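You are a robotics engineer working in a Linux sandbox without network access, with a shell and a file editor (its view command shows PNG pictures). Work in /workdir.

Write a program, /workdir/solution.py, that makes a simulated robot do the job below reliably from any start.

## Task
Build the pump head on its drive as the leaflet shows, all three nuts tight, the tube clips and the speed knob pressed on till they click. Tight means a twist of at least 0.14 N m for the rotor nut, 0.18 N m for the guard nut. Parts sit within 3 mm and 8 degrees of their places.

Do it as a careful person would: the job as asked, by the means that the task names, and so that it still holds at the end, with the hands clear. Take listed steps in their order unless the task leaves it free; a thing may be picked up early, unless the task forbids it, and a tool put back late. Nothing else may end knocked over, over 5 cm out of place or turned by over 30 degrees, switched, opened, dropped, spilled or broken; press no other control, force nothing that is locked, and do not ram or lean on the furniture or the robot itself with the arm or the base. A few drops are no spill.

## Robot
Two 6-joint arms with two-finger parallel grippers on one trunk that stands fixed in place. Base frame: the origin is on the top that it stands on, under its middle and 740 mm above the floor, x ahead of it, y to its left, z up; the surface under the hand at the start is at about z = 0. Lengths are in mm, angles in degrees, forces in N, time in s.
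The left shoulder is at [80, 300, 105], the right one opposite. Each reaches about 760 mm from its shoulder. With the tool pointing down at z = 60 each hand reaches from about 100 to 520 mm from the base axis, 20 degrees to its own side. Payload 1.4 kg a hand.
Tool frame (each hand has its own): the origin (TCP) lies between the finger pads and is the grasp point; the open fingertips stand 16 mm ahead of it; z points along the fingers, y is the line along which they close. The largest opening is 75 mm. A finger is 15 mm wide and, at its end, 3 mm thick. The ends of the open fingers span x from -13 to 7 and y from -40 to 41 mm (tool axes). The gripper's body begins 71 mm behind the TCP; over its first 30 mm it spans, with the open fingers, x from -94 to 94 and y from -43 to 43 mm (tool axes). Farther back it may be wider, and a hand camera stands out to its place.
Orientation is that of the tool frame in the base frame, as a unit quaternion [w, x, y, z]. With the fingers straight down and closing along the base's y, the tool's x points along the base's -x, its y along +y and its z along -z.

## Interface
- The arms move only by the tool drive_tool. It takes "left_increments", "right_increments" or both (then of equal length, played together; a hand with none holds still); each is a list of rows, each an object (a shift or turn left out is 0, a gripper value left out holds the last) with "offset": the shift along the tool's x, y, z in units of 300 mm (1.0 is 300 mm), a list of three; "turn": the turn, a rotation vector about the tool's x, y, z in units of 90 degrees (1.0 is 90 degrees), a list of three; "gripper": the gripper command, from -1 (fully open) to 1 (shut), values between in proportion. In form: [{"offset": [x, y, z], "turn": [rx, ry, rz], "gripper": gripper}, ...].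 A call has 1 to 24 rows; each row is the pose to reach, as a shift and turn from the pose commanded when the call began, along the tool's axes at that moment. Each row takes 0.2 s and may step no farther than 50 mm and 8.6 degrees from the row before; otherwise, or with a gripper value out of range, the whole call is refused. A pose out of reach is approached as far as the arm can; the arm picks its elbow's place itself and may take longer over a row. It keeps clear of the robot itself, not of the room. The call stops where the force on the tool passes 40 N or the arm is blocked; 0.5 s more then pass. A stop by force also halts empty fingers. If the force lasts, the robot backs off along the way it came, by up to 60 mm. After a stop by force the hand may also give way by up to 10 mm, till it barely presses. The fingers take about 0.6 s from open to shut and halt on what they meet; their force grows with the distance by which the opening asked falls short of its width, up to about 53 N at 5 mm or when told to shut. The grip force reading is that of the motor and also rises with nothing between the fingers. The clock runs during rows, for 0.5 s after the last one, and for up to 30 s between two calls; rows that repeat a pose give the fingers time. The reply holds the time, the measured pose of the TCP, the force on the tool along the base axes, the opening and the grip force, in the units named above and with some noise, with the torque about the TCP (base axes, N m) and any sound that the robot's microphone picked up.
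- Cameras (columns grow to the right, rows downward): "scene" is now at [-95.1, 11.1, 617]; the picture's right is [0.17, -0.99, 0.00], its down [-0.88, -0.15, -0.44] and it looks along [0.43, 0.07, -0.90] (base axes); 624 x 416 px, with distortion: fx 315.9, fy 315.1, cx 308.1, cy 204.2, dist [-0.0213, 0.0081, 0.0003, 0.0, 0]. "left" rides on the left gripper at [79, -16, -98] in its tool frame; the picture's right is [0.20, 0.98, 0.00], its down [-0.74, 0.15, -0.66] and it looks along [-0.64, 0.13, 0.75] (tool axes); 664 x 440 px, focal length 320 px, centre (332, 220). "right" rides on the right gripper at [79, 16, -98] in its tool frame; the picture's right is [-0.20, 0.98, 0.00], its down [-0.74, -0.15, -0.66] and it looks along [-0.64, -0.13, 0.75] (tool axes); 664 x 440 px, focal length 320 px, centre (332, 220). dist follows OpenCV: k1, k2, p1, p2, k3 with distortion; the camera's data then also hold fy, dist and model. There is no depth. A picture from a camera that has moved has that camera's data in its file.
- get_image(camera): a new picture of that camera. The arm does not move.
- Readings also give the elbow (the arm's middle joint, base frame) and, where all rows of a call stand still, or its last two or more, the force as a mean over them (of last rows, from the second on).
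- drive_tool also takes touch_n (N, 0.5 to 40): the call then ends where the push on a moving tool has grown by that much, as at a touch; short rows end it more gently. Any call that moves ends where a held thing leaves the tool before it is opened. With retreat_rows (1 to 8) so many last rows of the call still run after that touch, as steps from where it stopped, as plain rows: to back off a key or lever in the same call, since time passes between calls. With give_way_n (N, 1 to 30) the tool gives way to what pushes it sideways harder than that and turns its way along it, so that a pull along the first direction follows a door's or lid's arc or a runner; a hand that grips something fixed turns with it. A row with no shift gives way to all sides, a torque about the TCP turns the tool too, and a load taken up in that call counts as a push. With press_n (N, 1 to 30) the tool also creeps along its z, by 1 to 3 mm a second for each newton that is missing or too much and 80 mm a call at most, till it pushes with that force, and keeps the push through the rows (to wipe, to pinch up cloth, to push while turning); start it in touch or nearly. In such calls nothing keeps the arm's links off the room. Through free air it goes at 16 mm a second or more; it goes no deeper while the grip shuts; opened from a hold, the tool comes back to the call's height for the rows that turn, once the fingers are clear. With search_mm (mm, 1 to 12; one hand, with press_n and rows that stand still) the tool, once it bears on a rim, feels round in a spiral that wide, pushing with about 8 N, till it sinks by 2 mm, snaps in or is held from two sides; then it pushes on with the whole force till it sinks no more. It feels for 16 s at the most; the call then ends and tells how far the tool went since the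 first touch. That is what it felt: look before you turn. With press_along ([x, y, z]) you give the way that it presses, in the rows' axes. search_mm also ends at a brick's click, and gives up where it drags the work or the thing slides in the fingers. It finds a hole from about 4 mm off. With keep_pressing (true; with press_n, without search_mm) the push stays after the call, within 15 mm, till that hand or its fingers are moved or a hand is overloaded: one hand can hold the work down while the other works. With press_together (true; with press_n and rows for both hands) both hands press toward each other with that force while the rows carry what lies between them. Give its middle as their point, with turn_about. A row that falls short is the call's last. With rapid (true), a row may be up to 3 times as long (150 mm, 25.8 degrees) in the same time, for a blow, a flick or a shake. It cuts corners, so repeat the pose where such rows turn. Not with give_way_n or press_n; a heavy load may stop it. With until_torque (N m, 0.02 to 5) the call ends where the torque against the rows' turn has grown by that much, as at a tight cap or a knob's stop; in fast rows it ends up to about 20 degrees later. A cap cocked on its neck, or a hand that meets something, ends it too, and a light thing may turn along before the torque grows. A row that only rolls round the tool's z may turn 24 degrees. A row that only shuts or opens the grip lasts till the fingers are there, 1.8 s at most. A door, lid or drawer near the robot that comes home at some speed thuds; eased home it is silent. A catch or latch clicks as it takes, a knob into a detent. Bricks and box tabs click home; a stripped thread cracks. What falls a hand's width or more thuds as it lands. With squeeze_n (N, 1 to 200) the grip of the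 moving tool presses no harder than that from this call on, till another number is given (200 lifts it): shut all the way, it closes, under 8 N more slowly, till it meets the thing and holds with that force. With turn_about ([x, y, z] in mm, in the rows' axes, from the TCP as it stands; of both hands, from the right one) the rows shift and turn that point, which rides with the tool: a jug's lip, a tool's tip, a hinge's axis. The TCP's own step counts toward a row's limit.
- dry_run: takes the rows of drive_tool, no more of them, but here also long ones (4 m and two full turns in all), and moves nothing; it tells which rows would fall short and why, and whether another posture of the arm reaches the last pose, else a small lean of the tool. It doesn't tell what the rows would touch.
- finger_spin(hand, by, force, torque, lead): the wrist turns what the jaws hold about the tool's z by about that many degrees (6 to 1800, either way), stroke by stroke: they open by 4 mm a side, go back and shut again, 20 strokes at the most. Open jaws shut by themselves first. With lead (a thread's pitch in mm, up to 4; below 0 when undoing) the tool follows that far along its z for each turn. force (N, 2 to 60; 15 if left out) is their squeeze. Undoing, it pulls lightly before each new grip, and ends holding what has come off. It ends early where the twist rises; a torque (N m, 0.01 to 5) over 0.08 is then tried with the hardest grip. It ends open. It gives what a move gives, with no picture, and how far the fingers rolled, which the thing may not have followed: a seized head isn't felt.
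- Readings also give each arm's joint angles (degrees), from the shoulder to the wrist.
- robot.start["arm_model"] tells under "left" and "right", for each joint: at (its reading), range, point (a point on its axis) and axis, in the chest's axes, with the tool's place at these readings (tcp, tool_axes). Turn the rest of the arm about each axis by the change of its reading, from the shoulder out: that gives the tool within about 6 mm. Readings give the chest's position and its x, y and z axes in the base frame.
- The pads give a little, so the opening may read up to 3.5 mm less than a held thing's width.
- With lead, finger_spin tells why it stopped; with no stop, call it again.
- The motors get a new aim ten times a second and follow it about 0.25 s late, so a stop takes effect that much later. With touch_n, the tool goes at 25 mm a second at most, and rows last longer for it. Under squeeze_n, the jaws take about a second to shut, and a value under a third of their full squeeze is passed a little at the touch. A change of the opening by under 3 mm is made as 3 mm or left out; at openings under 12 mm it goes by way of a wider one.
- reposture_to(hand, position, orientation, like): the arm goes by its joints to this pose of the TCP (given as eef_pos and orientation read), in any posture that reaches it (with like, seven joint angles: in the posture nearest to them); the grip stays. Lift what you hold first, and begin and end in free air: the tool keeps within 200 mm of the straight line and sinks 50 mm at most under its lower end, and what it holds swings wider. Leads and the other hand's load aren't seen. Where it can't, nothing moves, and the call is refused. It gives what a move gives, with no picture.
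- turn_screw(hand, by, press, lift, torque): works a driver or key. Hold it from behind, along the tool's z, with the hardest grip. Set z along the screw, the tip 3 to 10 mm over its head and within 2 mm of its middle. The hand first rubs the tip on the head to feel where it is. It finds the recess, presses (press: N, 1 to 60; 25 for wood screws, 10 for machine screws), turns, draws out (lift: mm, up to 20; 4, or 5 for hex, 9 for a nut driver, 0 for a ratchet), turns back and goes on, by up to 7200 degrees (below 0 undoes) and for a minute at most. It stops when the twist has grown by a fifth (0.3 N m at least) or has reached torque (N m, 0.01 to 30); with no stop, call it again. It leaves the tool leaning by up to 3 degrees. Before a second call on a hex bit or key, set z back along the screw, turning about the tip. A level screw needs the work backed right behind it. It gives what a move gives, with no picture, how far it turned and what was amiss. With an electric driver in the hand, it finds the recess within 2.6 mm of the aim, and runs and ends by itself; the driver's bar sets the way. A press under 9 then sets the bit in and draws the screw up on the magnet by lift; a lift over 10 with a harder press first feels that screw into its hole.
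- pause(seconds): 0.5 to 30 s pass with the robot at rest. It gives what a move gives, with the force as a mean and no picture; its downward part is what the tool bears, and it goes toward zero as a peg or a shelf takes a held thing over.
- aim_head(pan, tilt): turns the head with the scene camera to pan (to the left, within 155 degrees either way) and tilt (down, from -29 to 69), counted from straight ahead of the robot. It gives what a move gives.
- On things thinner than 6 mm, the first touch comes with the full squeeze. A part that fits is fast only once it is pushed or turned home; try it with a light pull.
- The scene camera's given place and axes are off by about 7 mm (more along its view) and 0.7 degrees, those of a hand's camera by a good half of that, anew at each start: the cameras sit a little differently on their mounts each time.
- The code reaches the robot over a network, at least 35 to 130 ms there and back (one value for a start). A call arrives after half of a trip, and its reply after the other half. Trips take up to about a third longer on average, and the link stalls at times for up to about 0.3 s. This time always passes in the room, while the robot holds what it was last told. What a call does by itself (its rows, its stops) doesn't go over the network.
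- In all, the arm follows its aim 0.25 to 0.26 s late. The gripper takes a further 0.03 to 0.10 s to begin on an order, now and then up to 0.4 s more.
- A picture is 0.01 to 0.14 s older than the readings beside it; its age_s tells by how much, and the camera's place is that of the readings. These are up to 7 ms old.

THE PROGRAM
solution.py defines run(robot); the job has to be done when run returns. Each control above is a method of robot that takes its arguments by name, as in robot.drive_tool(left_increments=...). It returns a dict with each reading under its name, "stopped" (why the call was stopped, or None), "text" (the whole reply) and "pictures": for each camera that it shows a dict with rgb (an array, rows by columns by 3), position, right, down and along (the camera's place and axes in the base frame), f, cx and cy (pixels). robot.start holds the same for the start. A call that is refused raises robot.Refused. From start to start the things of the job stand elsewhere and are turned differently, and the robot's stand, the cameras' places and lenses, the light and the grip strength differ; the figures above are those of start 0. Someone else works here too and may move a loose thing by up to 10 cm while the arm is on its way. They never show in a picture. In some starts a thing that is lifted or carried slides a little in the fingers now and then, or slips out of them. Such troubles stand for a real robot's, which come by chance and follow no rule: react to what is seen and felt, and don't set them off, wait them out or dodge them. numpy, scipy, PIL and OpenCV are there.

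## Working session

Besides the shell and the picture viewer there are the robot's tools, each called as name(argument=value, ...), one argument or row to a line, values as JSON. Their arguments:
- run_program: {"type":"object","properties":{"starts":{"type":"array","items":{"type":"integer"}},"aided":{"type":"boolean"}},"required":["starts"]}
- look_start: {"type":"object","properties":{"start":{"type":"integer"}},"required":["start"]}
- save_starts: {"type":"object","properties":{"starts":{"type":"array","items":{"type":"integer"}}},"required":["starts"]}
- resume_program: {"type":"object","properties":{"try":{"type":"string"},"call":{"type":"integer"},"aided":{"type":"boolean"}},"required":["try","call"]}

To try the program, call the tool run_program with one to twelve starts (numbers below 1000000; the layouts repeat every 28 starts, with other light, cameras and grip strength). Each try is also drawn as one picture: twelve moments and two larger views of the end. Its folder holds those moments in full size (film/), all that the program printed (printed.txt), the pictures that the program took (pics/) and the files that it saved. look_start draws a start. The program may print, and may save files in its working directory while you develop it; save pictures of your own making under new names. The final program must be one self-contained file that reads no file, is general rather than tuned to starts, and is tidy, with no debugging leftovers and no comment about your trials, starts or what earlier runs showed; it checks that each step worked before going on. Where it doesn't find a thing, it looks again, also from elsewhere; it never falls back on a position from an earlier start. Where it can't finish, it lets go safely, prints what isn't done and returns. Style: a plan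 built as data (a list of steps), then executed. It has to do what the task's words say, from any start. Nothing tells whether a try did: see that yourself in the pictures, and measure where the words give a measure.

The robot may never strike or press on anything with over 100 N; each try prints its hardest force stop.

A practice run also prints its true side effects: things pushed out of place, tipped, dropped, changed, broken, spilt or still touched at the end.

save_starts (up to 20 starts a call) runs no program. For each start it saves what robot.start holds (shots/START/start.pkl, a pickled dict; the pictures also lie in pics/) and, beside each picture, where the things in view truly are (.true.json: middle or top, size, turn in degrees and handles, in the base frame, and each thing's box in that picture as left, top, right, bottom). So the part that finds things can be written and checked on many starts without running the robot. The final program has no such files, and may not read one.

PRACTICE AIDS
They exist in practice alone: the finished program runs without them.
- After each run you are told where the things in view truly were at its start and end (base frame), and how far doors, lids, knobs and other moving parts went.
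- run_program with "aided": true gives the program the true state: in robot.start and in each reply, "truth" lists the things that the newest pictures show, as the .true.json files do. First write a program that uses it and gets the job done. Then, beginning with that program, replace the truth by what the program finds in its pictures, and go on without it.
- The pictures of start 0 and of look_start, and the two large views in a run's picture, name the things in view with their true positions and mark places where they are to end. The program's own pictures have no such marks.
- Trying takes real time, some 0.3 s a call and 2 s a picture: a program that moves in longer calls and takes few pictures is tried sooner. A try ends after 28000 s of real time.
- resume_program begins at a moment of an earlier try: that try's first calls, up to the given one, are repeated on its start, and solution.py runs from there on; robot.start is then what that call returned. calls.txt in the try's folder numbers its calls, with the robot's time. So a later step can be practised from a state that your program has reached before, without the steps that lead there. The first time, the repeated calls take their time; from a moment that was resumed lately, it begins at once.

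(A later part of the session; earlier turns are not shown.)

```bash
cd /workdir; cat src/a_geometry.py src/b_shape.py src/c_models.py
```

```text
"""Builds the dosing pump's head on its drive.

The head camera surveys the bench, the hand cameras fit models of the parts to their edges, and a Kalman filter
learns from these fits how far the arms' readings lie from the truth. Lengths are in mm, angles in degrees.
"""
import itertools
import re
from collections import namedtuple
from functools import lru_cache

import cv2
import numpy as np
from scipy.sparse.csgraph import dijkstra
from scipy.spatial import ConvexHull
from scipy.spatial.transform import Rotation

# ---------------------------------------------------------------- geometry

norm = np.linalg.norm
inv = np.linalg.inv
UP = np.array([0.0, 0.0, 1.0])


def unit(v):
    return v / np.maximum(norm(v, axis=-1, keepdims=True), 1e-9)


def spin(axis, angle):
    """Poses turned about a coordinate axis, one for each angle."""
    angle = np.radians(angle)
    i, j = (axis + 1) % 3, (axis + 2) % 3
    pose = np.zeros(np.shape(angle) + (4, 4))
    pose[..., axis, axis] = pose[..., 3, 3] = 1
    pose[..., i, i] = pose[..., j, j] = np.cos(angle)
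    pose[..., j, i] = np.sin(angle)
    pose[..., i, j] = -np.sin(angle)
    return pose


def rot_x(angle):
    return spin(0, angle)


def rot_y(angle):
    return spin(1, angle)


def rot_z(angle):
    return spin(2, angle)


def shift(x, y, z):
    pose = np.zeros(np.broadcast(x, y, z).shape + (4, 4)) + np.eye(4)
    pose[..., 0, 3], pose[..., 1, 3], pose[..., 2, 3] = x, y, z
    return pose


def raised(pose, height):
    return shift(0, 0, height) @ pose


def frame(axes, origin):
    pose = np.eye(4)
    pose[:3, :3], pose[:3, 3] = axes, origin
    return pose


def from_twist(twist):
    """The pose for a shift and a rotation vector."""
    return frame(Rotation.from_rotvec(twist[3:], degrees=True).as_matrix(), twist[:3])


def to_twist(pose):
    turn = Rotation.from_matrix(pose[..., :3, :3]).as_rotvec(degrees=True)
    return np.concatenate([pose[..., :3, 3], turn], axis=-1)


def adjoint(pose):
    """Carries twists from a pose's own frame to the frame that it is given in."""
    axes, matrix = pose[:3, :3], np.zeros((6, 6))
    matrix[:3, :3] = matrix[3:, 3:] = axes
    matrix[:3, 3:] = np.radians(np.cross(pose[:3, 3], axes.T).T)
    return matrix


def apply(pose, points):
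    return np.asarray(points, float) @ np.swapaxes(pose[..., :3, :3], -1, -2) + (
        pose[..., None, :3, 3] if pose.ndim > 2 else pose[:3, 3])


def blend(start, end, share):
    """The pose a share of the straight way from start to end."""
    return start @ from_twist(to_twist(inv(start) @ end) * share)


def gap(a, b):
    """Distance and angle between two poses."""
    twist = to_twist(inv(a) @ b)
    return norm(twist[..., :3], axis=-1), norm(twist[..., 3:], axis=-1)


def angle_between(a, b):
    return np.degrees(np.arccos(np.clip(np.sum(unit(a) * unit(b), axis=-1), -1, 1)))


def heading(v):
    return np.degrees(np.arctan2(v[..., 1], v[..., 0]))


def wrap(angle, period=360):
    return (angle + period / 2) % period - period / 2


# ---------------------------------------------------------------- arm kinematics

SIDE = {"left": 1, "right": -1}
DOWN = rot_y(180)
UPPER_ARM, FOREARM, WRIST_DROP, TOOL_OFFSET = 264.0, (245.0, 60.0), 74.0, (44.0, 0.0, 166.3)
JOINT_AXES = (2, 1, 1, 1, 0, 2)
JOINT_LOW = np.array([-148.0, -88.0, -88.0, -178.0, -88.0, -118.0])
JOINT_HIGH = np.array([148.0, 118.0, 85.0, -2.0, 88.0, 118.0])
LINK_MASSES = ((1, (0, 0, 130), 1.0), (2, (130, 0, 40), 1.0), (3, (20, 0, -40), 0.45), (4, (0, 0, -30), 0.4),
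               (5, (0, 0, -80), 0.75))


def arm_base(hand):
    return np.array([60.0, 300.0 * SIDE[hand], 105.0])


def link_frames(hand, joints):
    """The frames behind the six joints and, last, the tool's."""
    links = (arm_base(hand), (20, 0, 0), (0, 0, UPPER_ARM), (FOREARM[0], 0, FOREARM[1]), (0, 0, -WRIST_DROP),
             (0, 0, 0))
    frames, pose = [], np.eye(4)
    for i, (link, axis) in enumerate(zip(links, JOINT_AXES)):
        pose = pose @ shift(*link) @ spin(axis, joints[..., i])
        frames.append(pose)
    return frames + [pose @ DOWN @ shift(*TOOL_OFFSET)]


def tool_pose(hand, joints):
    return link_frames(hand, joints)[-1]


def joint_angles(hand, pose):
    """Joint angles for tool poses, with the elbow up; NaN where the arm is too short."""
    roll = pose @ inv(DOWN @ shift(*TOOL_OFFSET))
    wrist = roll[..., :3, 3] - arm_base(hand)
    swing = heading(wrist)
    local = rot_z(-swing) @ roll
    pitch = np.arctan2(local[..., 0, 2], local[..., 2, 2])
    lean = np.arcsin(np.clip(-local[..., 1, 2], -1, 1))
    twist = np.arctan2(local[..., 1, 0], local[..., 1, 1])
    out = np.hypot(wrist[..., 0], wrist[..., 1]) - 20 + WRIST_DROP * np.sin(pitch)
    up = wrist[..., 2] + WRIST_DROP * np.cos(pitch)
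    forearm = np.hypot(*FOREARM)
    cosine = (out ** 2 + up ** 2 - UPPER_ARM ** 2 - forearm ** 2) / (2 * UPPER_ARM * forearm)
    bend = np.arccos(np.where(np.abs(cosine) < 0.95, cosine, np.nan))
    shoulder = np.arctan2(out, up) - np.arctan2(forearm * np.sin(bend), UPPER_ARM + forearm * np.cos(bend))
    elbow = bend - np.arctan2(*FOREARM)
    angles = [np.radians(swing), shoulder, elbow, pitch - shoulder - elbow, lean, twist]
    return np.degrees(np.stack(angles, axis=-1))


def gravity_torques(joints):
    """Rough torques of the arm's own weight on its joints, in N m."""
    frames = link_frames("left", joints)
    torques = np.zeros(np.shape(joints))
    for link, centre, mass in LINK_MASSES:
        centre = frames[link][..., :3, :] @ np.r_[centre, 1]
        for i in range(1, link + 1):
            moment = np.cross(centre - frames[i][..., :3, 3], -9.81e-3 * mass * UP)
            torques[..., i] += np.sum(moment * frames[i][..., :3, JOINT_AXES[i]], axis=-1)
    return torques


def joint_room(joints):
    """Degrees left to the nearest joint limit."""
    return np.nan_to_num(np.minimum(joints - JOINT_LOW, JOINT_HIGH - joints).min(axis=-1), nan=-99.0)


def pointing(bearing, tilt):
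    """The tool's orientation with its camera looking along a bearing and its fingers tilted forward from straight down."""
    return rot_z(bearing) @ rot_y(-np.asarray(tilt, float)) @ DOWN


# ---------------------------------------------------------------- shapes

FACES = 14


def circle_points(x, y, z, radius, angles):
    angles = np.radians(angles)
    return np.stack([x + radius * np.cos(angles), y + radius * np.sin(angles), z + 0 * angles], axis=-1)


def hull_planes(corners):
    """The outward planes of a convex body, padded to a fixed count."""
    planes = ConvexHull(corners).equations
    planes = planes[np.unique(planes.round(3), axis=0, return_index=True)[1]]
    return np.resize(planes, (FACES, 4))


def moved_solids(solids, pose):
    return solids @ inv(pose)


def hidden(eye, points, solids, swell=0.0):
    """Which points lie behind or inside one of the solids, seen from the eye."""
    if not len(solids) or not len(points):
        return np.zeros(len(points), bool)
    planes = solids.reshape(-1, 4).astype(np.float32)
    outside = (planes[:, :3] @ eye + planes[:, 3] - swell).astype(np.float32).reshape(-1, FACES, 1)
    closing = (planes[:, :3] @ (eye - points).T.astype(np.float32)).reshape(-1, FACES, len(points))
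    closing[closing == 0] = 1e-9
    crossing = outside / closing
    enter = np.where(closing > 0, crossing, 0).max(axis=1)
    leave = np.where(closing < 0, crossing, 1).min(axis=1)
    return (enter < leave).any(axis=0)


class Shape:
    """A thing as convex solids, and as the edge samples that a camera may see of it."""

    def __init__(self, spacing=1.5):
        self.spacing = spacing
        self.solids = np.zeros((0, FACES, 4))
        self.hulls, self.corners = [], np.zeros((0, 3))
        self.creases = np.zeros((0, 7))
        self.rounds = np.zeros((0, 12))

    def solid(self, corners):
        self.solids = np.concatenate([self.solids, hull_planes(corners)[None]])
        self.hulls.append(corners)
        self.corners = np.concatenate(self.hulls)
        return self

    @property
    def centre(self):
        return (self.corners.min(axis=0) + self.corners.max(axis=0)) / 2

    @property
    def radius(self):
        return norm(self.corners - self.centre, axis=1).max()

    def _along(self, start, end):
        start, end = np.asarray(start, float), np.asarray(end, float)
        count = int(np.clip(norm(end - start) / self.spacing, 3, 40))
        shares = (np.arange(count)[:, None] + 1) / (count + 1)
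        return start + (end - start) * shares, np.tile(unit(end - start), (count, 1))

    def _crease(self, points, tangents, weight):
        self.creases = np.concatenate([self.creases, np.c_[points, tangents, np.full(len(points), weight)]])
        return self

    def line(self, start, end, weight=1.0):
        return self._crease(*self._along(start, end), weight)

    def circle(self, x, y, z, radius, weight=1.0, arc=(0, 360)):
        count = int(np.clip(np.radians(arc[1] - arc[0]) * radius / self.spacing, 12, 90))
        angles = arc[0] + (arc[1] - arc[0]) * (np.arange(count) + 0.5) / count
        return self._crease(circle_points(x, y, z, radius, angles), circle_points(0, 0, 0, 1, angles + 90), weight)

    def rectangle(self, x, y, z, width, depth, weight=1.0):
        corners = [(x + i * width / 2, y + j * depth / 2, z) for i, j in ((-1, -1), (1, -1), (1, 1), (-1, 1))]
        for i in range(4):
            self.line(corners[i - 1], corners[i], weight)
        return self

    def rounding(self, start, end, radius, facing=(0, 0, 0), spread=180, weight=1.0):
        """A round surface about an axis, whose outline shows where its normal is within spread of facing."""
        points, tangents = self._along(start, end)
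        rest = np.r_[weight, radius, unit(np.array(facing, float)), np.cos(np.radians(spread))]
        self.rounds = np.concatenate([self.rounds, np.c_[points, tangents, np.tile(rest, (len(points), 1))]])
        return self

    def block(self, x, y, width, depth, foot, top):
        return self.solid(np.array(list(itertools.product(
            (x - width / 2, x + width / 2), (y - depth / 2, y + depth / 2), (foot, top)))))

    def box(self, x, y, width, depth, foot, top, weight=1.0, foot_weight=0.4):
        self.block(x, y, width, depth, foot, top)
        self.rectangle(x, y, top, width, depth, weight).rectangle(x, y, foot, width, depth, foot_weight)
        for i, j in itertools.product((-0.5, 0.5), repeat=2):
            self.line((x + i * width, y + j * depth, foot), (x + i * width, y + j * depth, top), weight)
        return self

    def column(self, x, y, radius, foot, top):
        angles = np.arange(12) * 30.0
        return self.solid(np.concatenate([circle_points(x, y, z, radius, angles) for z in (foot, top)]))

    def rod(self, x, y, radius, foot, top, weight=1.0):
        return self.column(x, y, radius, foot, top).rounding((x, y, foot), (x, y, top), radius, weight=weight)

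    def edges(self, eye):
        """Points, tangents and weights of the edges and outlines for an eye given in the shape's frame."""
        centres, tangents, weights, radii, facing, limit = np.split(self.rounds, (3, 6, 7, 8, 11), axis=1)
        toward = eye - centres
        toward -= tangents * np.sum(toward * tangents, axis=1, keepdims=True)
        sine = radii / np.maximum(norm(toward, axis=1, keepdims=True), radii)
        across = np.cross(tangents, unit(toward)) * np.sqrt(1 - sine ** 2)
        samples = [self.creases]
        for side in (1, -1):
            normals = unit(toward) * sine + side * across
            shows = np.sum(normals * facing, axis=1, keepdims=True) >= limit
            samples.append(np.c_[centres + radii * normals, tangents, weights * shows])
        samples = np.concatenate(samples)
        return samples[:, :3], samples[:, 3:6], samples[:, 6]


# ---------------------------------------------------------------- the things, each in its own frame, foot at z = 0

QUARTERS = list(itertools.product((-1, 1), repeat=2))
DECK = 55.0
SHAFT, SHAFT_TOP, SQUARE_TOP = (-27.5, 10.0), 102.0, 79.0
POST_SPAN, POST_TOP = 64.2, 113.0
STUB, STUB_TOP = (84.8, -40.1), 68.0
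SOCKET_SPAN, SOCKET_Y, SOCKET_TOP = 26.05, -52.2, 65.3
PIN_SPAN, PIN_TOP = 18.0, 34.0
ROLLER_SEAT = 8.0
ROTOR_BASE, HUB_TOP, PLATE_HEIGHT, TRACK_HEIGHT, GUARD_HEIGHT, PEG_LENGTH = 7.0, 26.0, 8.0, 37.0, 8.0, 9.0
BOARD_TOP, GUARD_REST = 14.0, 10.0


def drive_shape():
    shape, bevel = Shape(2.0), 3.5
    x, y, z = 112.5 - bevel, 70 - bevel, DECK - bevel
    shape.block(0, 0, 2 * x + bevel, 2 * y + bevel, 0, z + bevel / 2).block(0, 0, 2 * x, 2 * y, 0, DECK)
    for side in (1, -1):
        shape.rounding((-x, side * y, z), (x, side * y, z), bevel, (0, side, 1), 47)
        shape.rounding((side * x, -y, z), (side * x, y, z), bevel, (side, 0, 1), 47)
        post, socket = (SHAFT[0] + side * POST_SPAN, SHAFT[1]), (SHAFT[0] + side * SOCKET_SPAN, SOCKET_Y)
        shape.rod(*post, 2.85, DECK, POST_TOP).circle(*post, POST_TOP, 2.3, 0.3)
        shape.box(*socket, 21.6, 17.5, DECK, SOCKET_TOP, foot_weight=1).rectangle(*socket, SOCKET_TOP, 10.5, 6.45)
    for i, j in QUARTERS:
        shape.rounding((i * x, j * y, bevel), (i * x, j * y, z), bevel, (i, j, 0), 47)
    shape.box(*SHAFT, 7.6, 7.6, DECK, SQUARE_TOP, 0.5, 0.3)
    shape.rod(*SHAFT, 2.85, SQUARE_TOP, SHAFT_TOP).circle(*SHAFT, SHAFT_TOP, 2.3, 0.3)
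    shape.rod(*STUB, 2.9, DECK, STUB_TOP).circle(*STUB, STUB_TOP, 2.3, 0.3).circle(*STUB, DECK, 2.9, 0.3)
    return shape.rectangle(84.7, 30.1, DECK, 40, 20)


def rotor_shape():
    shape = Shape().box(0, 0, 50, 50, 0, ROTOR_BASE).box(0, 0, 13.5, 13.5, ROTOR_BASE, HUB_TOP)
    for i, j in QUARTERS:
        pin = (i * PIN_SPAN, j * PIN_SPAN)
        shape.rod(*pin, 2.48, ROTOR_BASE, PIN_TOP).circle(*pin, PIN_TOP, 2.0, 0.3)
    return shape.rectangle(0, 0, HUB_TOP, 9.1, 9.1)


def plate_shape():
    shape = Shape().box(0, 0, 50, 50, 0.3, PLATE_HEIGHT - 0.3, foot_weight=1).circle(0, 0, PLATE_HEIGHT - 0.3, 3.4, 0.5)
    for i, j in QUARTERS:
        shape.circle(i * PIN_SPAN, j * PIN_SPAN, PLATE_HEIGHT - 0.3, 2.85, 0.5)
    return shape


def roller_shape():
    shape = Shape(1.2).rod(0, 0, 11, 0.4, 17.6)
    for z in (0.4, 17.6):
        shape.circle(0, 0, z, 11).circle(0, 0, z, 2.7)
    return shape


def nut_shape():
    shape = Shape(1.2).rod(0, 0, 13.3, 6, 16).rod(0, 0, 7.5, 0, 6).circle(0, 0, 0, 7.5)
    return shape.circle(0, 0, 16, 13.3).circle(0, 0, 6, 13.3).circle(0, 0, 16, 3.35).circle(0, 0, 0, 3.35)


def knob_shape():
    shape = Shape(1.2).rod(0, 0, 13, 0, 18.3).column(0, 0, 11.7, 0, 19.6)
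    return shape.circle(0, 0, 19.6, 11.7, 0.5).circle(0, 0, 18.3, 13).circle(0, 0, 0, 13).circle(0, 0, 0, 3.2)


def clip_shape():
    width, depth, slot, floor, top = 19.8, 15.6, 6.0, 15.7, 30.0
    shape = Shape(1.2).box(0, 0, 9.8, 5.6, 0, PEG_LENGTH, foot_weight=1).block(0, 0, width, depth, PEG_LENGTH, floor)
    shape.rectangle(0, 0, PEG_LENGTH, width, depth)
    for side in (1, -1):
        prong = (side * (width + slot) / 4, 0, (width - slot) / 2, depth)
        shape.block(*prong, floor, top).rectangle(*prong[:2], top, *prong[2:])
        shape.line((-slot / 2, side * depth / 2, floor), (slot / 2, side * depth / 2, floor))
    for i, j in QUARTERS:
        shape.line((i * width / 2, j * depth / 2, PEG_LENGTH), (i * width / 2, j * depth / 2, top))
        shape.line((i * slot / 2, j * depth / 2, floor), (i * slot / 2, j * depth / 2, top))
    return shape


def track_shape():
    shape, arc, inner, outer, top = Shape(2.0), (-39.7, 219.7), 39.9, 51.0, TRACK_HEIGHT - 0.2
    angles = np.linspace(*arc, 19)
    for i in range(18):
        shape.solid(np.concatenate([circle_points(0, 0, z, radius, angles[i:i + 2])
                                    for z in (0, top) for radius in (inner + 0.3, outer)]))
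    for radius in (inner, outer):
        shape.circle(0, 0, top, radius, 1, arc).circle(0, 0, 0.2, radius, 0.6, arc)
    shape.rounding((0, 0, 0), (0, 0, top), outer, (0, 1, 0), 130)
    for end in arc:
        face = [circle_points(0, 0, z, radius, end) for z, radius in ((0, inner), (top, inner), (top, outer), (0, outer))]
        for i in range(4):
            shape.line(face[i - 1], face[i])
    for side, middle in ((1, 0), (-1, 180)):
        x = side * POST_SPAN
        shape.rod(x, 0, 8.9, 0, top).block(side * 54, 0, 10, 10, 0, top).circle(x, 0, top, 3.6)
        shape.circle(x, 0, top, 8.9, 1, (middle - 145, middle + 145)).circle(x, 0, 0.2, 8.9, 0.6)
    return shape


def guard_shape():
    shape, top = Shape(2.0), GUARD_HEIGHT
    for side in (1, -1):
        shape.block(side * 47.6, 0, 60.8, 56, 0, top).block(0, side * 22.6, 40, 10.8, 0, top)
        shape.circle(side * POST_SPAN, 0, top, 3.4, 0.6)
    for i, j in QUARTERS:
        shape.line((i * 78, j * 28, 0), (i * 78, j * 28, top), 0.5)
    return shape.rectangle(0, 0, top, 156, 56).rectangle(0, 0, 0, 156, 56, 0.7).circle(0, 0, top, 17.1)


def leaflet_shape():
    face = np.array([(0, -210, 12), (0, 210, 12), (138, 210, 273), (138, -210, 273)], float)
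    shape = Shape(6.0).solid(np.concatenate([face, face * (1, 1, 0)]))
    for i in range(4):
        shape.line(face[i - 1], face[i])
    return shape


def board_shape():
    shape = Shape(3.0).box(0, 0, 136, 184, 0, BOARD_TOP)
    for x, y in itertools.product((-46, 0, 46), (-69, -23, 23, 69)):
        shape.column(x, y, 2.5, BOARD_TOP, BOARD_TOP + 7)
    return shape


def rack_shape():
    shape = Shape(3.0).box(0, 0, 46, 196, 0, 30).block(0, 0, 19, 171, 30, 80)
    for y in range(-76, 77, 38):
        shape.circle(0, y, 79, 7.5, 0.5).circle(0, y, 30, 8.5, 0.5)
    return shape


Grasp = namedtuple("Grasp", "pose width point tilt cost")
Rest = namedtuple("Rest", "turn period tipping cost")
Kind = namedtuple("Kind", "shape turns grasps rests squeeze colour")
ROUND = rot_z(np.arange(0, 360, 15))


def grasps(grips, tilts, depths):
    """Tool poses for grips (point, bearing, width, cost), with the point at each depth along the fingers."""
    return [Grasp(shift(*point) @ pointing(bearing, tilt) @ shift(0, 0, -depth), width, point, tilt, cost + depth_cost)
            for point, bearing, width, cost in grips for depth, depth_cost in depths for tilt in tilts]


def resting(shape, turn):
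    """The pose of a turned shape that stands on z = 0 with its centre over the origin."""
    centre = apply(turn, shape.centre)
    return shift(-centre[0], -centre[1], -apply(turn, shape.corners)[:, 2].min()) @ turn


def part_kinds():
    steep, around = range(-20, 51, 10), range(-180, 180, 10)
    quarters, halves = rot_z([0, 90, 180, 270]), rot_z([0, 180])
    shallow, small = ((12.5, 1), (11, 0), (9.5, 0)), ((6, 0), (10, 2), (14, 6))
    upright, overturned, on_side = Rest(np.eye(4), 0, 30, 0), Rest(rot_y(180), 0, 30, 0), Rest(rot_y(90), 360, 20, 4)
    wall = [(circle_points(0, 0, 26, 45.5, 90 + turn), turn + back, 11.1, abs(turn) / 12)
            for turn in (0, -20, 20, -40, 40) for back in (0, 180)]
    clip_grips = [((0, 0, 20), 90, 20, 0), ((0, 0, 20), 0, 16, 1)]
    end_on = [Grasp(shift(0, 0, 15) @ rot_x(90) @ pointing(0, tilt) @ shift(0, 0, -8), 30, (0, 0, 15), tilt, 5)
              for tilt in around]
    nut = (ROUND, grasps([((0, 0, 10), 0, 26.6, 0)], around, small),
           [upright._replace(tipping=20), overturned, on_side._replace(tipping=10), Rest(rot_y(43), 360, 0, None),
            Rest(rot_y(65), 360, 0, None)], 20)
    return {
        "rotor": Kind(rotor_shape(), quarters, grasps([((0, 0, 4.5), 0, 50, 0)], steep, shallow),
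                      [Rest(np.eye(4), 90, 0, 0)], 35, "steel"),
        "plate": Kind(plate_shape(), quarters, grasps([((0, 0, 5), 0, 50, 0)], steep, shallow),
                      [Rest(np.eye(4), 90, 0, 0)], 30, "black"),
        "track": Kind(track_shape(), rot_z([0]), grasps(wall, steep, ((4, 0), (9, 2))), [Rest(np.eye(4), 360, 0, 0)], 45, "teal"),
        "guard": Kind(guard_shape(), halves, grasps([((x, 0, 4), 0, 56, abs(x) / 4) for x in (0, -15, 15)], steep,
                                                    ((7, 0), (10, 1), (13, 3))), [Rest(np.eye(4), 180, 0, 0)], 40, "orange"),
        "roller": Kind(roller_shape(), np.concatenate([ROUND, ROUND @ shift(0, 0, 18) @ rot_y(180)]),
                       grasps([((0, 0, 10), 0, 22, 0)], around, small), [upright, on_side._replace(period=180)], 20, "white"),
        "brass nut": Kind(nut_shape(), *nut, "brass"),
        "black nut": Kind(nut_shape(), *nut, "black"),
        "knob": Kind(knob_shape(), ROUND, grasps([((0, 0, 11), 0, 26, 0)], around, small),
                     [upright, overturned, on_side], 25, "grey"),
        **{f"{colour} clip": Kind(clip_shape(), halves, grasps(clip_grips, around, small) + end_on,
                                  [Rest(rot_x(90), 360, 20, 0), Rest(rot_y(90), 360, 20, 2), Rest(rot_x(180), 180, 0, None),
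                                   Rest(np.eye(4), 180, 0, 8)], 25, colour) for colour in ("blue", "red")},
    }


KINDS = part_kinds()
KINDS.update({name: Kind(shape, None, [], [Rest(np.eye(4), period, 0, 0)], 0, colour) for name, shape, period, colour in (
    ("drive", drive_shape(), 360, "cream"), ("leaflet", leaflet_shape(), 360, "paper"),
    ("board", board_shape(), 180, "slate"), ("rack", rack_shape(), 180, "steel"))})

GUARD_STAND = Shape().block(0, 0, 90, 12, -GUARD_REST, 0).block(-45, 0, 14, 62, -GUARD_REST, 0).block(45, 0, 14, 62, -GUARD_REST, 0)
FINGER_EDGES = (((-42.0, 1.55, -27.5), (-6.1, -0.4, 12.45)), ((-6.1, -0.4, 12.45), (6.4, -0.54, 12.9)),
                ((6.5, 2.5, 14.2), (6.3, 7.2, -10.9)), ((6.4, 7.9, -14.0), (6.4, 20.8, -44.4)))
FINGER_PIECES = (((-6.5, -0.5, 13), (6.5, -0.5, 13), (-6.5, 2.5, 14), (6.5, 2.5, 14),
                  (-29, 1, -13), (6.5, 1, -13), (-29, 7.5, -13), (6.5, 7.5, -13)),
                 ((-29, 1, -13), (6.5, 1, -13), (-29, 7.5, -13), (6.5, 7.5, -13),
                  (-66, 3, -54), (6.5, 3, -54), (-66, 25, -54), (6.5, 25, -54)))


@lru_cache(maxsize=64)
def gripper_shape(opening):
    """What the hand's own camera sees of it, in the tool's frame."""
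    shape = Shape().block(-44, 0, 104, 150, -90, -52)
    for side in (1, -1):
        for piece in FINGER_PIECES:
            shape.solid((np.array(piece) + (0, opening / 2, 0)) * (1, side, 1))
        for edge in FINGER_EDGES:
            shape.line(*(np.array(edge) + (0, opening / 2, 0)) * (1, side, 1))
    return shape


def finger_balls():
    """Balls (x, y, z, radius) that fill the finger on the +y side when the hand is shut."""
    balls = []
    for z in (13.5, 10.5, 7, 3, -1.5, -6.5, -12, -19, -27, -36, -46):
        inner, outer = np.interp(z, (-54, 13), (3, -0.5)), np.interp(z, (-54, -13, 14), (25, 7.5, 2.5))
        radius = (outer - inner) / 2
        far = np.interp(z - radius / 2, (-55, -33, 14), (-96, -49, -6.5))
        count = int((6.5 - far) / (2 * radius + 1)) + 1
        balls += [(x, inner + radius, z, radius) for x in np.linspace(far + radius, 6.8 - radius, count)]
    return np.array(balls)


FINGER_BALLS = finger_balls()
PALM_BALLS = np.array([(x, y, -70, 19) for x in (-80, -56, -32, -8) for y in (-30, 0, 30)]
                      + [(-44, 0, z, 36) for z in (-105, -135, -165)] + [(-85, 0, -100, 20)])
CAMERA_BALLS = np.array([(87, -18, -108, 19), (60, -15, -119, 8), (40, -12, -120, 8), (20, -9, -121, 8)])
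LINK_BALLS = {1: np.array([(0, 0, z, 48) for z in (20, 70, 120, 170, 220, 264)]),
              2: np.array([(x, 0, 60, 40) for x in (40, 90, 140, 190, 245)]),
              3: np.array([(0, 0, -35, 40), (60, 0, -72, 38)])}


def hand_balls(hand, opening):
    fingers = FINGER_BALLS + (0, opening / 2, 0, 0)
    return np.concatenate([fingers, fingers * (1, -1, 1, 1), PALM_BALLS, CAMERA_BALLS * (1, SIDE[hand], 1, 1)])
```

```bash
cd /workdir; cat src/d_vision.py src/da_survey.py src/e_filter.py
```

```text
# ---------------------------------------------------------------- matching shapes to pictures

Outline = namedtuple("Outline", "points pixels normals weights motion share")
Match = namedtuple("Match", "pose quality information pull share")
BINS = 8
EDGE_NOISE = 0.9


def sample_image(image, pixels):
    pixels = np.asarray(pixels, np.float32)
    return cv2.remap(image, pixels, None, cv2.INTER_LINEAR, borderMode=cv2.BORDER_REPLICATE)


class Picture:
    """One picture. Poses and solids given to it are in its camera's frame."""

    def __init__(self, data):
        self.rgb = np.asarray(data["rgb"], np.float32)
        self.size = np.array(self.rgb.shape[1::-1])
        self.focal = np.array([data["f"], data.get("fy", data["f"])])
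        self.middle = np.array([data["cx"], data["cy"]])
        self.distortion = np.array(data.get("dist", [0, 0]), float)[:2]
        axes = Rotation.from_matrix(np.array([data["right"], data["down"], data["along"]]).T).as_matrix()
        self.given_pose = frame(axes, data["position"])
        smooth = cv2.GaussianBlur(self.rgb, (0, 0), 0.6)
        self.slopes = [cv2.Scharr(smooth, -1, *order, scale=1 / (32 * np.sqrt(3))) for order in ((1, 0), (0, 1))]
        self.grain = max(1.5, 2.2 * np.percentile(norm(np.concatenate(self.slopes, axis=2), axis=2), 35))
        self._maps = {}

    def project(self, points):
        flat = points[..., :2] / np.maximum(points[..., 2:], 1)
        square = np.minimum(np.sum(flat ** 2, axis=-1, keepdims=True), 3)
        return flat * (1 + square * (self.distortion[0] + square * self.distortion[1])) * self.focal + self.middle

    def rays(self, pixels):
        seen = flat = (np.asarray(pixels) - self.middle) / self.focal
        for _ in range(4):
            square = np.sum(flat ** 2, axis=-1, keepdims=True)
            flat = seen / (1 + square * (self.distortion[0] + square * self.distortion[1]))
        return np.concatenate([flat, np.ones_like(flat[..., :1])], axis=-1)

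    def shows(self, points, border=3):
        pixels = self.project(points)
        return (points[..., 2] > 20) & np.all((pixels > border) & (pixels < self.size - 1 - border), axis=-1)

    def outline(self, shape, pose, blockers, limit=900):
        """The visible edge samples of a shape, and how they move in the picture as the shape is twisted."""
        eye = inv(pose)[:3, 3]
        points, tangents, weights = shape.edges(eye)
        slant = norm(np.cross(tangents, unit(points - eye)), axis=1)
        chosen = np.flatnonzero((weights > 0) & (slant > 0.2))
        chosen = chosen[::len(chosen) // (2 * limit) + 1]
        chosen = chosen[~hidden(eye, points[chosen], shape.solids, -0.25)]
        whole = weights[chosen].sum()
        seen = apply(pose, points[chosen])
        chosen = chosen[self.shows(seen) & ~hidden(np.zeros(3), seen, blockers, 0.6)]
        points, tangents, weights = points[chosen], tangents[chosen], weights[chosen]
        pixels = self.project(apply(pose, points))
        steps = [np.eye(3)[i] + 0 * points for i in range(3)] + [np.radians(np.cross(axis, points)) for axis in np.eye(3)]
        motion = (self.project(apply(pose, points + 0.01 * np.array(steps + [tangents]))) - pixels) / 0.01
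        normals = unit(motion[6])[:, ::-1] * (1, -1)
        length = np.minimum(norm(motion[6], axis=1) * shape.spacing / 2, 1)
        return Outline(points, pixels, normals, weights * length, motion[:6], weights.sum() / max(whole, 1e-9))

    def nearest_edges(self, pixels, normals, reach):
        """For each sample the distance along its normal to the likeliest edge, and how clear that edge is."""
        steps = np.arange(-reach - 0.5, reach + 0.6, 0.5)
        tangents = normals[:, ::-1] * (1, -1)
        line = pixels[:, None] + normals[:, None] * steps[:, None]
        dx, dy = (sum(sample_image(slope, line + tangents[:, None] * k) for k in (-1, 0, 1)) / 3 for slope in self.slopes)
        across = norm(dx * normals[:, None, :1] + dy * normals[:, None, 1:], axis=2)
        along = norm(dx * tangents[:, None, :1] + dy * tangents[:, None, 1:], axis=2)[:, 1:-1]
        before, peak, after = across[:, :-2], across[:, 1:-1], across[:, 2:]
        crest = (peak >= before) & (peak > after)
        offsets = steps[1:-1] + crest * 0.25 * (before - after) / np.minimum(before - 2 * peak + after, -1e-6)
        clear = crest * peak ** 2 / (peak ** 2 + 5 * along ** 2 + self.grain ** 2)
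        best = np.argmax(clear * peak ** 0.4 * np.exp(-1.2 * (offsets / reach) ** 2), axis=1)
        rows = np.arange(len(best))
        return offsets[rows, best], clear[rows, best]

    def edge_maps(self, blur):
        """How clearly edges of each direction run near each pixel; about zero on plain and on busy ground."""
        if blur not in self._maps:
            if blur:
                self._maps[blur] = np.array([cv2.GaussianBlur(layer, (0, 0), blur) for layer in self.edge_maps(0)])
            else:
                dx, dy = self.slopes
                xx, xy, yy = (np.sum(a * b, axis=2) for a, b in ((dx, dx), (dx, dy), (dy, dy)))
                total = xx + yy + np.float32((1.5 * self.grain) ** 2)
                turns = np.arange(BINS, dtype=np.float32) * np.float32(np.pi / BINS)
                layers = np.array([((xx * c * c + 2 * xy * c * s + yy * s * s) / total) ** 3
                                   for c, s in zip(np.cos(turns), np.sin(turns))])
                self._maps[0] = layers - layers.mean(axis=0)
        return self._maps[blur]

    def support(self, outline, twists, blur):
        """How well the outline lies on edges after each of the twists."""
        some = slice(None, None, len(outline.weights) // 110 + 1)
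        motion = outline.motion[:, some].astype(np.float32)
        pixels = outline.pixels[some].astype(np.float32) + np.tensordot(twists.astype(np.float32), motion, 1)
        pixels = np.clip(pixels + 0.5, 0, (self.size - 1).astype(np.float32)).astype(np.int32)
        bins = np.round(heading(outline.normals[some]) * BINS / 180).astype(np.int32) % BINS
        index = (bins * self.size[1] + pixels[..., 1]) * self.size[0] + pixels[..., 0]
        return self.edge_maps(blur).ravel()[index] @ outline.weights[some] / outline.weights[some].sum()

    def search(self, outline, cov, keep=3):
        """The best few twists, well apart from each other, out of those that the covariance allows."""
        rng = np.random.default_rng(0)
        root = np.linalg.cholesky(cov + 1e-9 * np.eye(6))
        across = np.einsum("knc,nc->nk", outline.motion, outline.normals) @ root
        spreads, axes = np.linalg.eigh(across.T @ across / len(across))
        spreads, root = np.sqrt(np.maximum(spreads, 1e-9)), root @ axes
        blurs = [1.0, 2.0, 4.0]
        while len(blurs) > 1 and np.prod(np.maximum(3.5 * spreads / blurs[-2], 1)) < 4000:
            blurs.pop()
        count = int(np.clip(np.prod(np.maximum(3.5 * spreads / blurs[-1], 1)), 60, 12000))
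        draws = rng.normal(size=(count, 6)) * np.where(spreads > blurs[-1] / 2, 1.2, 0)
        for blur in blurs[::-1] + [1.0]:
            scores = self.support(outline, draws @ root.T, blur) * np.exp(-0.015 * np.sum(draws ** 2, axis=1))
            best = []
            while len(best) < (keep if blur == 1 else 4 * keep) and scores.max() > -1:
                best.append((scores.max(), draws[scores.argmax()]))
                scores[norm((draws - best[-1][1]) * spreads, axis=1) < 2 * blur] = -2
            jitter = rng.normal(size=(60, 1, 6)) * np.minimum(0.5 * blur / spreads, 0.5)
            jitter[0] = 0
            draws = (np.array([draw for _, draw in best]) + jitter).reshape(-1, 6)
        return [(score, root @ draw) for score, draw in best]

    def refine(self, shape, expected, cov, blockers, twist=np.zeros(6), reaches=(4, 3, 2, 2)):
        """Draws the shape's edges onto the picture's. The pull is the information times the twist still to go."""
        stiffness = inv(cov + 1e-8 * np.eye(6))
        for reach in reaches:
            pose = expected @ from_twist(twist)
            outline = self.outline(shape, pose, blockers)
            if len(outline.weights) < 15:
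                return Match(pose, 0.0, np.zeros((6, 6)), np.zeros(6), outline.share)
            offsets, clear = self.nearest_edges(outline.pixels, outline.normals, reach)
            slope = np.einsum("knc,nc->nk", outline.motion, outline.normals)
            step = np.zeros(6)
            for _ in range(4):
                misses = offsets - slope @ step
                trust = outline.weights * clear ** 2 / (1 + (misses / (0.3 * reach)) ** 2) ** 2 / EDGE_NOISE ** 2
                information, pull = slope.T @ (slope * trust[:, None]), slope.T @ (trust * offsets)
                step = np.linalg.solve(information + stiffness, pull - stiffness @ twist)
            twist = twist + step
        quality = np.sum(outline.weights * clear * np.exp(-0.5 * (misses / 0.8) ** 2)) / outline.weights.sum()
        return Match(expected @ from_twist(twist), quality, information, pull - information @ step, outline.share)

    def match(self, shape, guesses, blockers, keep=3):
        """Matches for the best of the guesses, each a pose with its covariance, the best first."""
        leads = []
        for pose, cov in guesses:
            outline = self.outline(shape, pose, blockers, 150)
            if len(outline.weights) >= 15:
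                leads += [(score, pose, cov, twist) for score, twist in self.search(outline, cov, 2)]
        leads.sort(key=lambda lead: -lead[0])
        matches = [(self.refine(shape, pose, cov, blockers, twist), pose, cov) for _, pose, cov, twist in leads[:keep]]
        return sorted(matches, key=lambda found: -found[0].quality)


# ---------------------------------------------------------------- searching the bench in a picture

# Colours as logarithms, less the bench top's: brightness, red over blue, green over both; then the brightness's spread.
COLOURS = {"bench": (0, 0, 0, 0.17), "cream": (0.3, 0.14, 0.03, 0.15), "paper": (0.3, 0.1, 0.01, 0.3),
           "slate": (0.05, -0.11, 0, 0.15), "steel": (-0.15, -0.04, 0, 0.3), "grey": (-0.42, -0.12, -0.01, 0.14),
           "black": (-0.9, -0.08, 0, 0.22), "white": (0.52, 0.05, 0, 0.19), "teal": (-0.75, -0.62, 0.24, 0.35),
           "orange": (-0.05, 0.5, 0.02, 0.25), "brass": (-0.15, 0.86, 0.28, 0.4), "blue": (-0.35, -1.1, -0.05, 0.45),
           "red": (-0.75, 1.25, -0.6, 0.5)}
TINTS = np.array([[1 / 3, 1, -0.5], [1 / 3, 0, 1], [1 / 3, -1, -0.5]], np.float32)
CELL = 3.0
GRID = np.stack(np.meshgrid(np.arange(0, 660, CELL), np.arange(-600, 600, CELL), [0], indexing="ij"), axis=-1)[:, :, 0]


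def likeness(tints, colour):
    *mean, spread = COLOURS[colour]
    hue = 0.045 + 0.32 * np.hypot(*mean[1:]) + 0.04 * abs(mean[0])
    return np.exp(-0.5 * np.sum(np.square((tints - np.float32(mean)) / np.float32([spread, hue, 0.7 * hue])), axis=-1))


def disc_mean(layer, outer, inner=-1.0):
    steps = np.arange(-int(outer / CELL), int(outer / CELL) + 1) * CELL
    radii = np.hypot(steps[:, None], steps)
    kernel = np.float32((radii <= outer) & (radii > inner))
    return cv2.filter2D(np.float32(layer), -1, kernel / kernel.sum())


def peaks(scores, apart, count):
    """The cells of the best scores that lie well apart."""
    scores, cells = scores.copy(), []
    for _ in range(count):
        cells.append(np.unravel_index(scores.argmax(), scores.shape))
        scores[norm(GRID - GRID[cells[-1]], axis=-1) < apart] = -1
    return cells


class TopView:
    """A picture laid over a grid of the bench, less what is covered by things that are known."""

    def __init__(self, picture, eye, bodies, balls):
        self.picture, self.eye = picture, eye
        self.free = np.ones(picture.rgb.shape[:2], np.uint8)
        self._pixels, self._edges = {}, {}
        for centre, radius in zip(apply(inv(eye), balls[:, :3]), balls[:, 3]):
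            if centre[2] > radius + 20:
                cv2.circle(self.free, picture.project(centre).astype(int).tolist(),
                           int(picture.focal[0] * radius * norm(centre) / centre[2] ** 2), 0, -1)
        self.uncovered = self.free
        self.cover(bodies)
        self.uncovered = self.free
        self.tints = np.log(picture.rgb + 3) @ TINTS
        near = self.in_sight(0) & (norm(GRID - (260, 0, 0), axis=-1) < 380)
        self.tints -= np.median(self.layer(0)[near], axis=0) if near.any() else 0

    def cover(self, bodies):
        """Leaves out what these shapes hide, in place of the ones given before."""
        self.free = self.uncovered.copy()
        for corners in (apply(inv(self.eye) @ pose, hull) for shape, pose in bodies for hull in shape.hulls):
            ahead, behind = corners[corners[:, 2] > 10], corners[corners[:, 2] <= 10]
            cuts = [a + (b - a) * (a[2] - 10) / (a[2] - b[2]) for a in ahead for b in behind]
            if len(ahead):
                pixels = np.clip(self.picture.project(np.array([*ahead, *cuts])), -2e4, 2e4)
                outline = cv2.convexHull(pixels.round().astype(np.int32))
                cv2.polylines(cv2.fillConvexPoly(self.free, outline, 0), [outline], True, 0, 4)

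    def pixels(self, height):
        if height not in self._pixels:
            points = apply(inv(self.eye), GRID + height * UP)
            self._pixels[height] = np.float32(self.picture.project(points)), self.picture.shows(points)
        return self._pixels[height]

    def in_sight(self, height):
        pixels, shown = self.pixels(height)
        return shown & (sample_image(self.free, pixels) > 0)

    def layer(self, height):
        return sample_image(self.tints, self.pixels(height)[0])

    def colour_share(self, kind, pose):
        """How much of a thing's upper faces has its colour."""
        points = apply(inv(self.eye) @ pose, top_points(kind.shape, 30))
        return likeness(sample_image(self.tints, self.picture.project(points)[None]), kind.colour).mean()

    def likeliest_colour(self, shape, pose):
        """Which of the small things' colours fills the outline of a shape, posed in the camera's frame."""
        shares = np.random.default_rng(0).dirichlet(np.full(len(shape.corners), 3 / len(shape.corners)), 150)
        pixels = self.picture.project(apply(pose, shares @ shape.corners))[None]
        tints = sample_image(self.tints, pixels)[sample_image(self.uncovered, pixels) > 0]
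        return max(("bench", "grey", "black", "white", "brass", "blue", "red"),
                   key=lambda colour: likeness(tints, colour).sum() * (0.4 if colour == "bench" else 1))

    def spots(self, kind, count):
        """Scores and centres of the spots on the bench that have a small thing's colour and size."""
        seen, tints = self.in_sight(15), self.layer(15)
        plain = np.float32(seen * likeness(tints / 1.6, "bench"))
        ground = cv2.GaussianBlur(tints * plain[..., None], (0, 0), 8) / (cv2.GaussianBlur(plain, (0, 0), 8)[..., None] + 1e-3)
        alike, bare = seen * likeness(tints - ground, kind.colour), likeness(tints - ground, "bench")
        around = disc_mean(seen, 27, 19) + 0.05
        scores = (disc_mean(alike, 9) * np.clip(1 - 1.5 * disc_mean(alike, 27, 19) / around, 0, 1)
                  * np.minimum(2 * disc_mean(seen * bare, 27, 19) / around, 1))
        return [(scores[cell], GRID[cell] + 15 * UP) for cell in peaks(scores, 20, count)]

    def edges(self, height, tangent):
        """How clearly edges with a tangent run through each cell."""
        key = (height, *tangent)
        if key not in self._edges:
            pixels, shown = self.pixels(height)
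            step = self.picture.project(apply(inv(self.eye), GRID[2::4, 2::4] + height * UP + unit(tangent))) - pixels[2::4, 2::4]
            bins = np.round(heading(step) * BINS / 180 + BINS / 2).astype(int).repeat(4, axis=0).repeat(4, axis=1) % BINS
            columns, rows = np.moveaxis(np.where(shown[..., None], pixels + 0.5, 0).astype(int), -1, 0)
            self._edges[key] = self.picture.edge_maps(1.5)[bins, rows, columns]
        return self._edges[key]

    def sweep(self, kind, foot, count):
        """Scores and poses at which a large thing's upper edges and colour are found."""
        shape, high = kind.shape, np.array([0, 0, 1e4])
        points, tangents, weights = shape.edges(high)
        chosen = np.flatnonzero((weights > 0.45) & (np.abs(tangents[:, 2]) < 0.9) & ~hidden(high, points, shape.solids, -0.25))
        chosen = chosen[::len(chosen) // 45 + 1]
        points, tangents, faces = points[chosen], tangents[chosen], top_points(shape, 20)
        heights = [(np.round((some[:, 2] + foot) / step) * step).tolist() for some, step in ((points, 4), (faces, 20))]
        sight = {height: self.in_sight(height) for height in heights[0]}
        alike = {height: self.in_sight(height) * likeness(self.layer(height), kind.colour) for height in heights[1]}
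        best, yaws = np.zeros(GRID.shape[:2], np.float32), np.zeros(GRID.shape[:2])
        for yaw in np.arange(0, kind.rests[0].period, 500 / shape.radius):
            turned = np.round(2 * apply(rot_z(yaw), tangents)) + 0.0
            on_edges = gather([self.edges(height, tangent) * sight[height] for height, tangent in zip(heights[0], turned)],
                              apply(rot_z(yaw), points))
            scores = on_edges * (0.3 + gather([alike[height] for height in heights[1]], apply(rot_z(yaw), faces)))
            yaws[scores > best] = yaw
            best = np.maximum(best, scores)
        return [(best[cell], shift(*GRID[cell][:2], foot) @ rot_z(yaws[cell])) for cell in peaks(best, 20, count)]


def gather(layers, offsets):
    """For each cell the mean of the layers, each read at its offset from that cell."""
    total = np.zeros(GRID.shape[:2], np.float32)
    for layer, (i, j) in zip(layers, np.round(offsets[:, :2] / CELL).astype(int)):
        total[max(-i, 0):-i if i > 0 else None, max(-j, 0):-j if j > 0 else None] += layer[
            max(i, 0):i if i < 0 else None, max(j, 0):j if j < 0 else None]
    return total / len(layers)


def top_points(shape, count):
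    """Points spread over the faces of a shape that show from above."""
    low, high = shape.corners.min(axis=0), shape.corners.max(axis=0)
    points = np.random.default_rng(0).uniform(low, high, (12 * count, 3)) * (1, 1, 0) + (high[2] + 1) * UP
    normals, depths = shape.solids[..., 2:3], -(shape.solids[..., :3] @ points.T + shape.solids[..., 3:] + 0.0)
    with np.errstate(divide="ignore", invalid="ignore"):
        drops = -depths / np.where(np.abs(normals) < 1e-6, 1e-9, normals)
    enter = np.where(normals > -1e-6, drops, -np.inf).max(axis=1)
    leave = np.where(normals <= -1e-6, drops, np.inf).min(axis=1)
    drop = np.where(enter < leave, enter, np.inf).min(axis=0)
    return (points - drop[:, None].clip(0, 1e4) * UP)[drop < 1e3][:count]


# ---------------------------------------------------------------- estimating where everything truly is

STATES = 220
MATCH_FLOOR = np.diag([0.15, 0.15, 0.35, 0.1, 0.1, 0.1]) ** 2


class Estimate(namedtuple("Estimate", "pose slope")):
    """A pose, and the twist in its own frame for a change of each of the filter's states."""

    @classmethod
    def exact(cls, pose):
        return cls(pose, np.zeros((6, STATES)))

    def __matmul__(self, other):
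        return Estimate(self.pose @ other.pose, adjoint(inv(other.pose)) @ self.slope + other.slope)

    def inverse(self):
        return Estimate(inv(self.pose), -adjoint(self.pose) @ self.slope)


def spread_in(pose, point, sigmas):
    """The covariance of twists in a pose's frame, for sigmas along its parent's axes and about one of its points."""
    carry = adjoint(inv(pose) @ shift(*apply(pose, point)))
    return carry @ np.diag(np.square(sigmas)) @ carry.T


class Filter:
    """An iterated Kalman filter over the errors of the arms and cameras and the poses of the things."""

    def __init__(self):
        self.mean, self.cov, self.used = np.zeros(STATES), np.zeros((STATES, STATES)), 0

    def add(self, sigmas, mean=0.0):
        block = slice(self.used, self.used + 6)
        self.used += 6
        self.renew(block, np.diag(np.square(sigmas)), mean)
        return block

    def renew(self, block, cov, mean=0.0):
        self.cov[block, :] = self.cov[:, block] = 0
        self.cov[block, block], self.mean[block] = cov, mean

    def fade(self, block, share, sigmas):
        """Keeps a share of what is known of a passing error."""
        self.mean[block] *= share
        self.cov[block, :] *= share
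        self.cov[:, block] *= share
        self.cov[block, block] += np.diag(np.square(sigmas)) * (1 - share ** 2)

    def rebase(self, block, estimate):
        """Makes a block stand for the error of an estimate."""
        change = np.eye(STATES)
        change[block] = estimate.slope
        self.cov, self.mean[block] = change @ self.cov @ change.T, 0

    def twist(self, block):
        slope = np.zeros((6, STATES))
        slope[:, block] = np.eye(6)
        return Estimate(from_twist(self.mean[block]), slope)

    def spread(self, estimate):
        return estimate.slope @ self.cov @ estimate.slope.T

    def update(self, relation, pose, information, pull=np.zeros(6)):
        """Takes in that relation() was measured to be this pose."""
        before = self.mean.copy()
        for _ in range(3):
            estimate = relation()
            shared = self.cov @ estimate.slope.T
            gain = shared @ inv(np.eye(6) + information @ estimate.slope @ shared)
            miss = to_twist(inv(estimate.pose) @ pose) + estimate.slope @ (self.mean - before)
            self.mean = before + gain @ (information @ miss + pull)
        self.cov -= gain @ information @ shared.T
        self.cov = (self.cov + self.cov.T) / 2

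    def take_match(self, relation, match, centre, doubt=1.0):
        """Takes in a match, allowing for the errors that all of its edge samples share."""
        view = Rotation.align_vectors(unit(apply(match.pose, centre)), UP)[0].as_matrix()
        carry = adjoint(inv(match.pose) @ frame(view, apply(match.pose, centre)))
        damping = inv(np.eye(6) + match.information @ carry @ MATCH_FLOOR @ carry.T * doubt ** 2)
        self.update(relation, match.pose, damping @ match.information, damping @ match.pull)


class Thing:
    """A thing on the bench, in a hand or on another thing, which is then its parent."""

    def __init__(self, filter_, name, kind):
        self.filter, self.name, self.kind, self.shape = filter_, name, kind, kind.shape
        self.block = filter_.add(np.zeros(6))
        self.parent, self.anchor = None, None
        self.seen_close, self.seen_from, self.shunned = False, None, []

    def within_parent(self):
        return Estimate.exact(self.anchor) @ self.filter.twist(self.block)

    def locate(self):
        return self.parent.locate() @ self.within_parent() if self.parent else self.within_parent()

    @property
    def known(self):
        return self.anchor is not None and getattr(self.parent, "known", True)

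    @property
    def pose(self):
        return self.locate().pose

    @property
    def centre(self):
        return apply(self.pose, self.shape.centre)

    def put(self, pose, sigmas, parent=None):
        """Starts afresh from a pose in the parent's frame."""
        self.parent, self.anchor = parent, pose
        self.filter.renew(self.block, spread_in(pose, self.shape.centre, sigmas))

    def forget(self):
        self.parent, self.anchor, self.seen_close, self.shunned = None, None, False, []

    def hand_to(self, parent):
        estimate = parent.locate().inverse() @ self.locate() if parent else self.locate()
        self.filter.rebase(self.block, estimate)
        self.parent, self.anchor = parent, estimate.pose

    def relabel(self, turn):
        """Takes a like turn of the thing for its pose."""
        estimate = self.within_parent() @ Estimate.exact(turn)
        self.filter.rebase(self.block, estimate)
        self.anchor = estimate.pose

    def loosen(self, sigmas, point=None):
        """Allows that it has moved by so much along its parent's axes, and turned so much about a point of its own."""
        point = self.shape.centre if point is None else point
        self.filter.cov[self.block, self.block] += spread_in(self.within_parent().pose, point, sigmas)

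    def pin(self, pose, sigmas, point=None):
        """Takes in that it lies at a pose in its parent's frame, within the sigmas."""
        point = self.shape.centre if point is None else point
        self.filter.update(self.within_parent, pose, inv(spread_in(pose, point, sigmas)))
```

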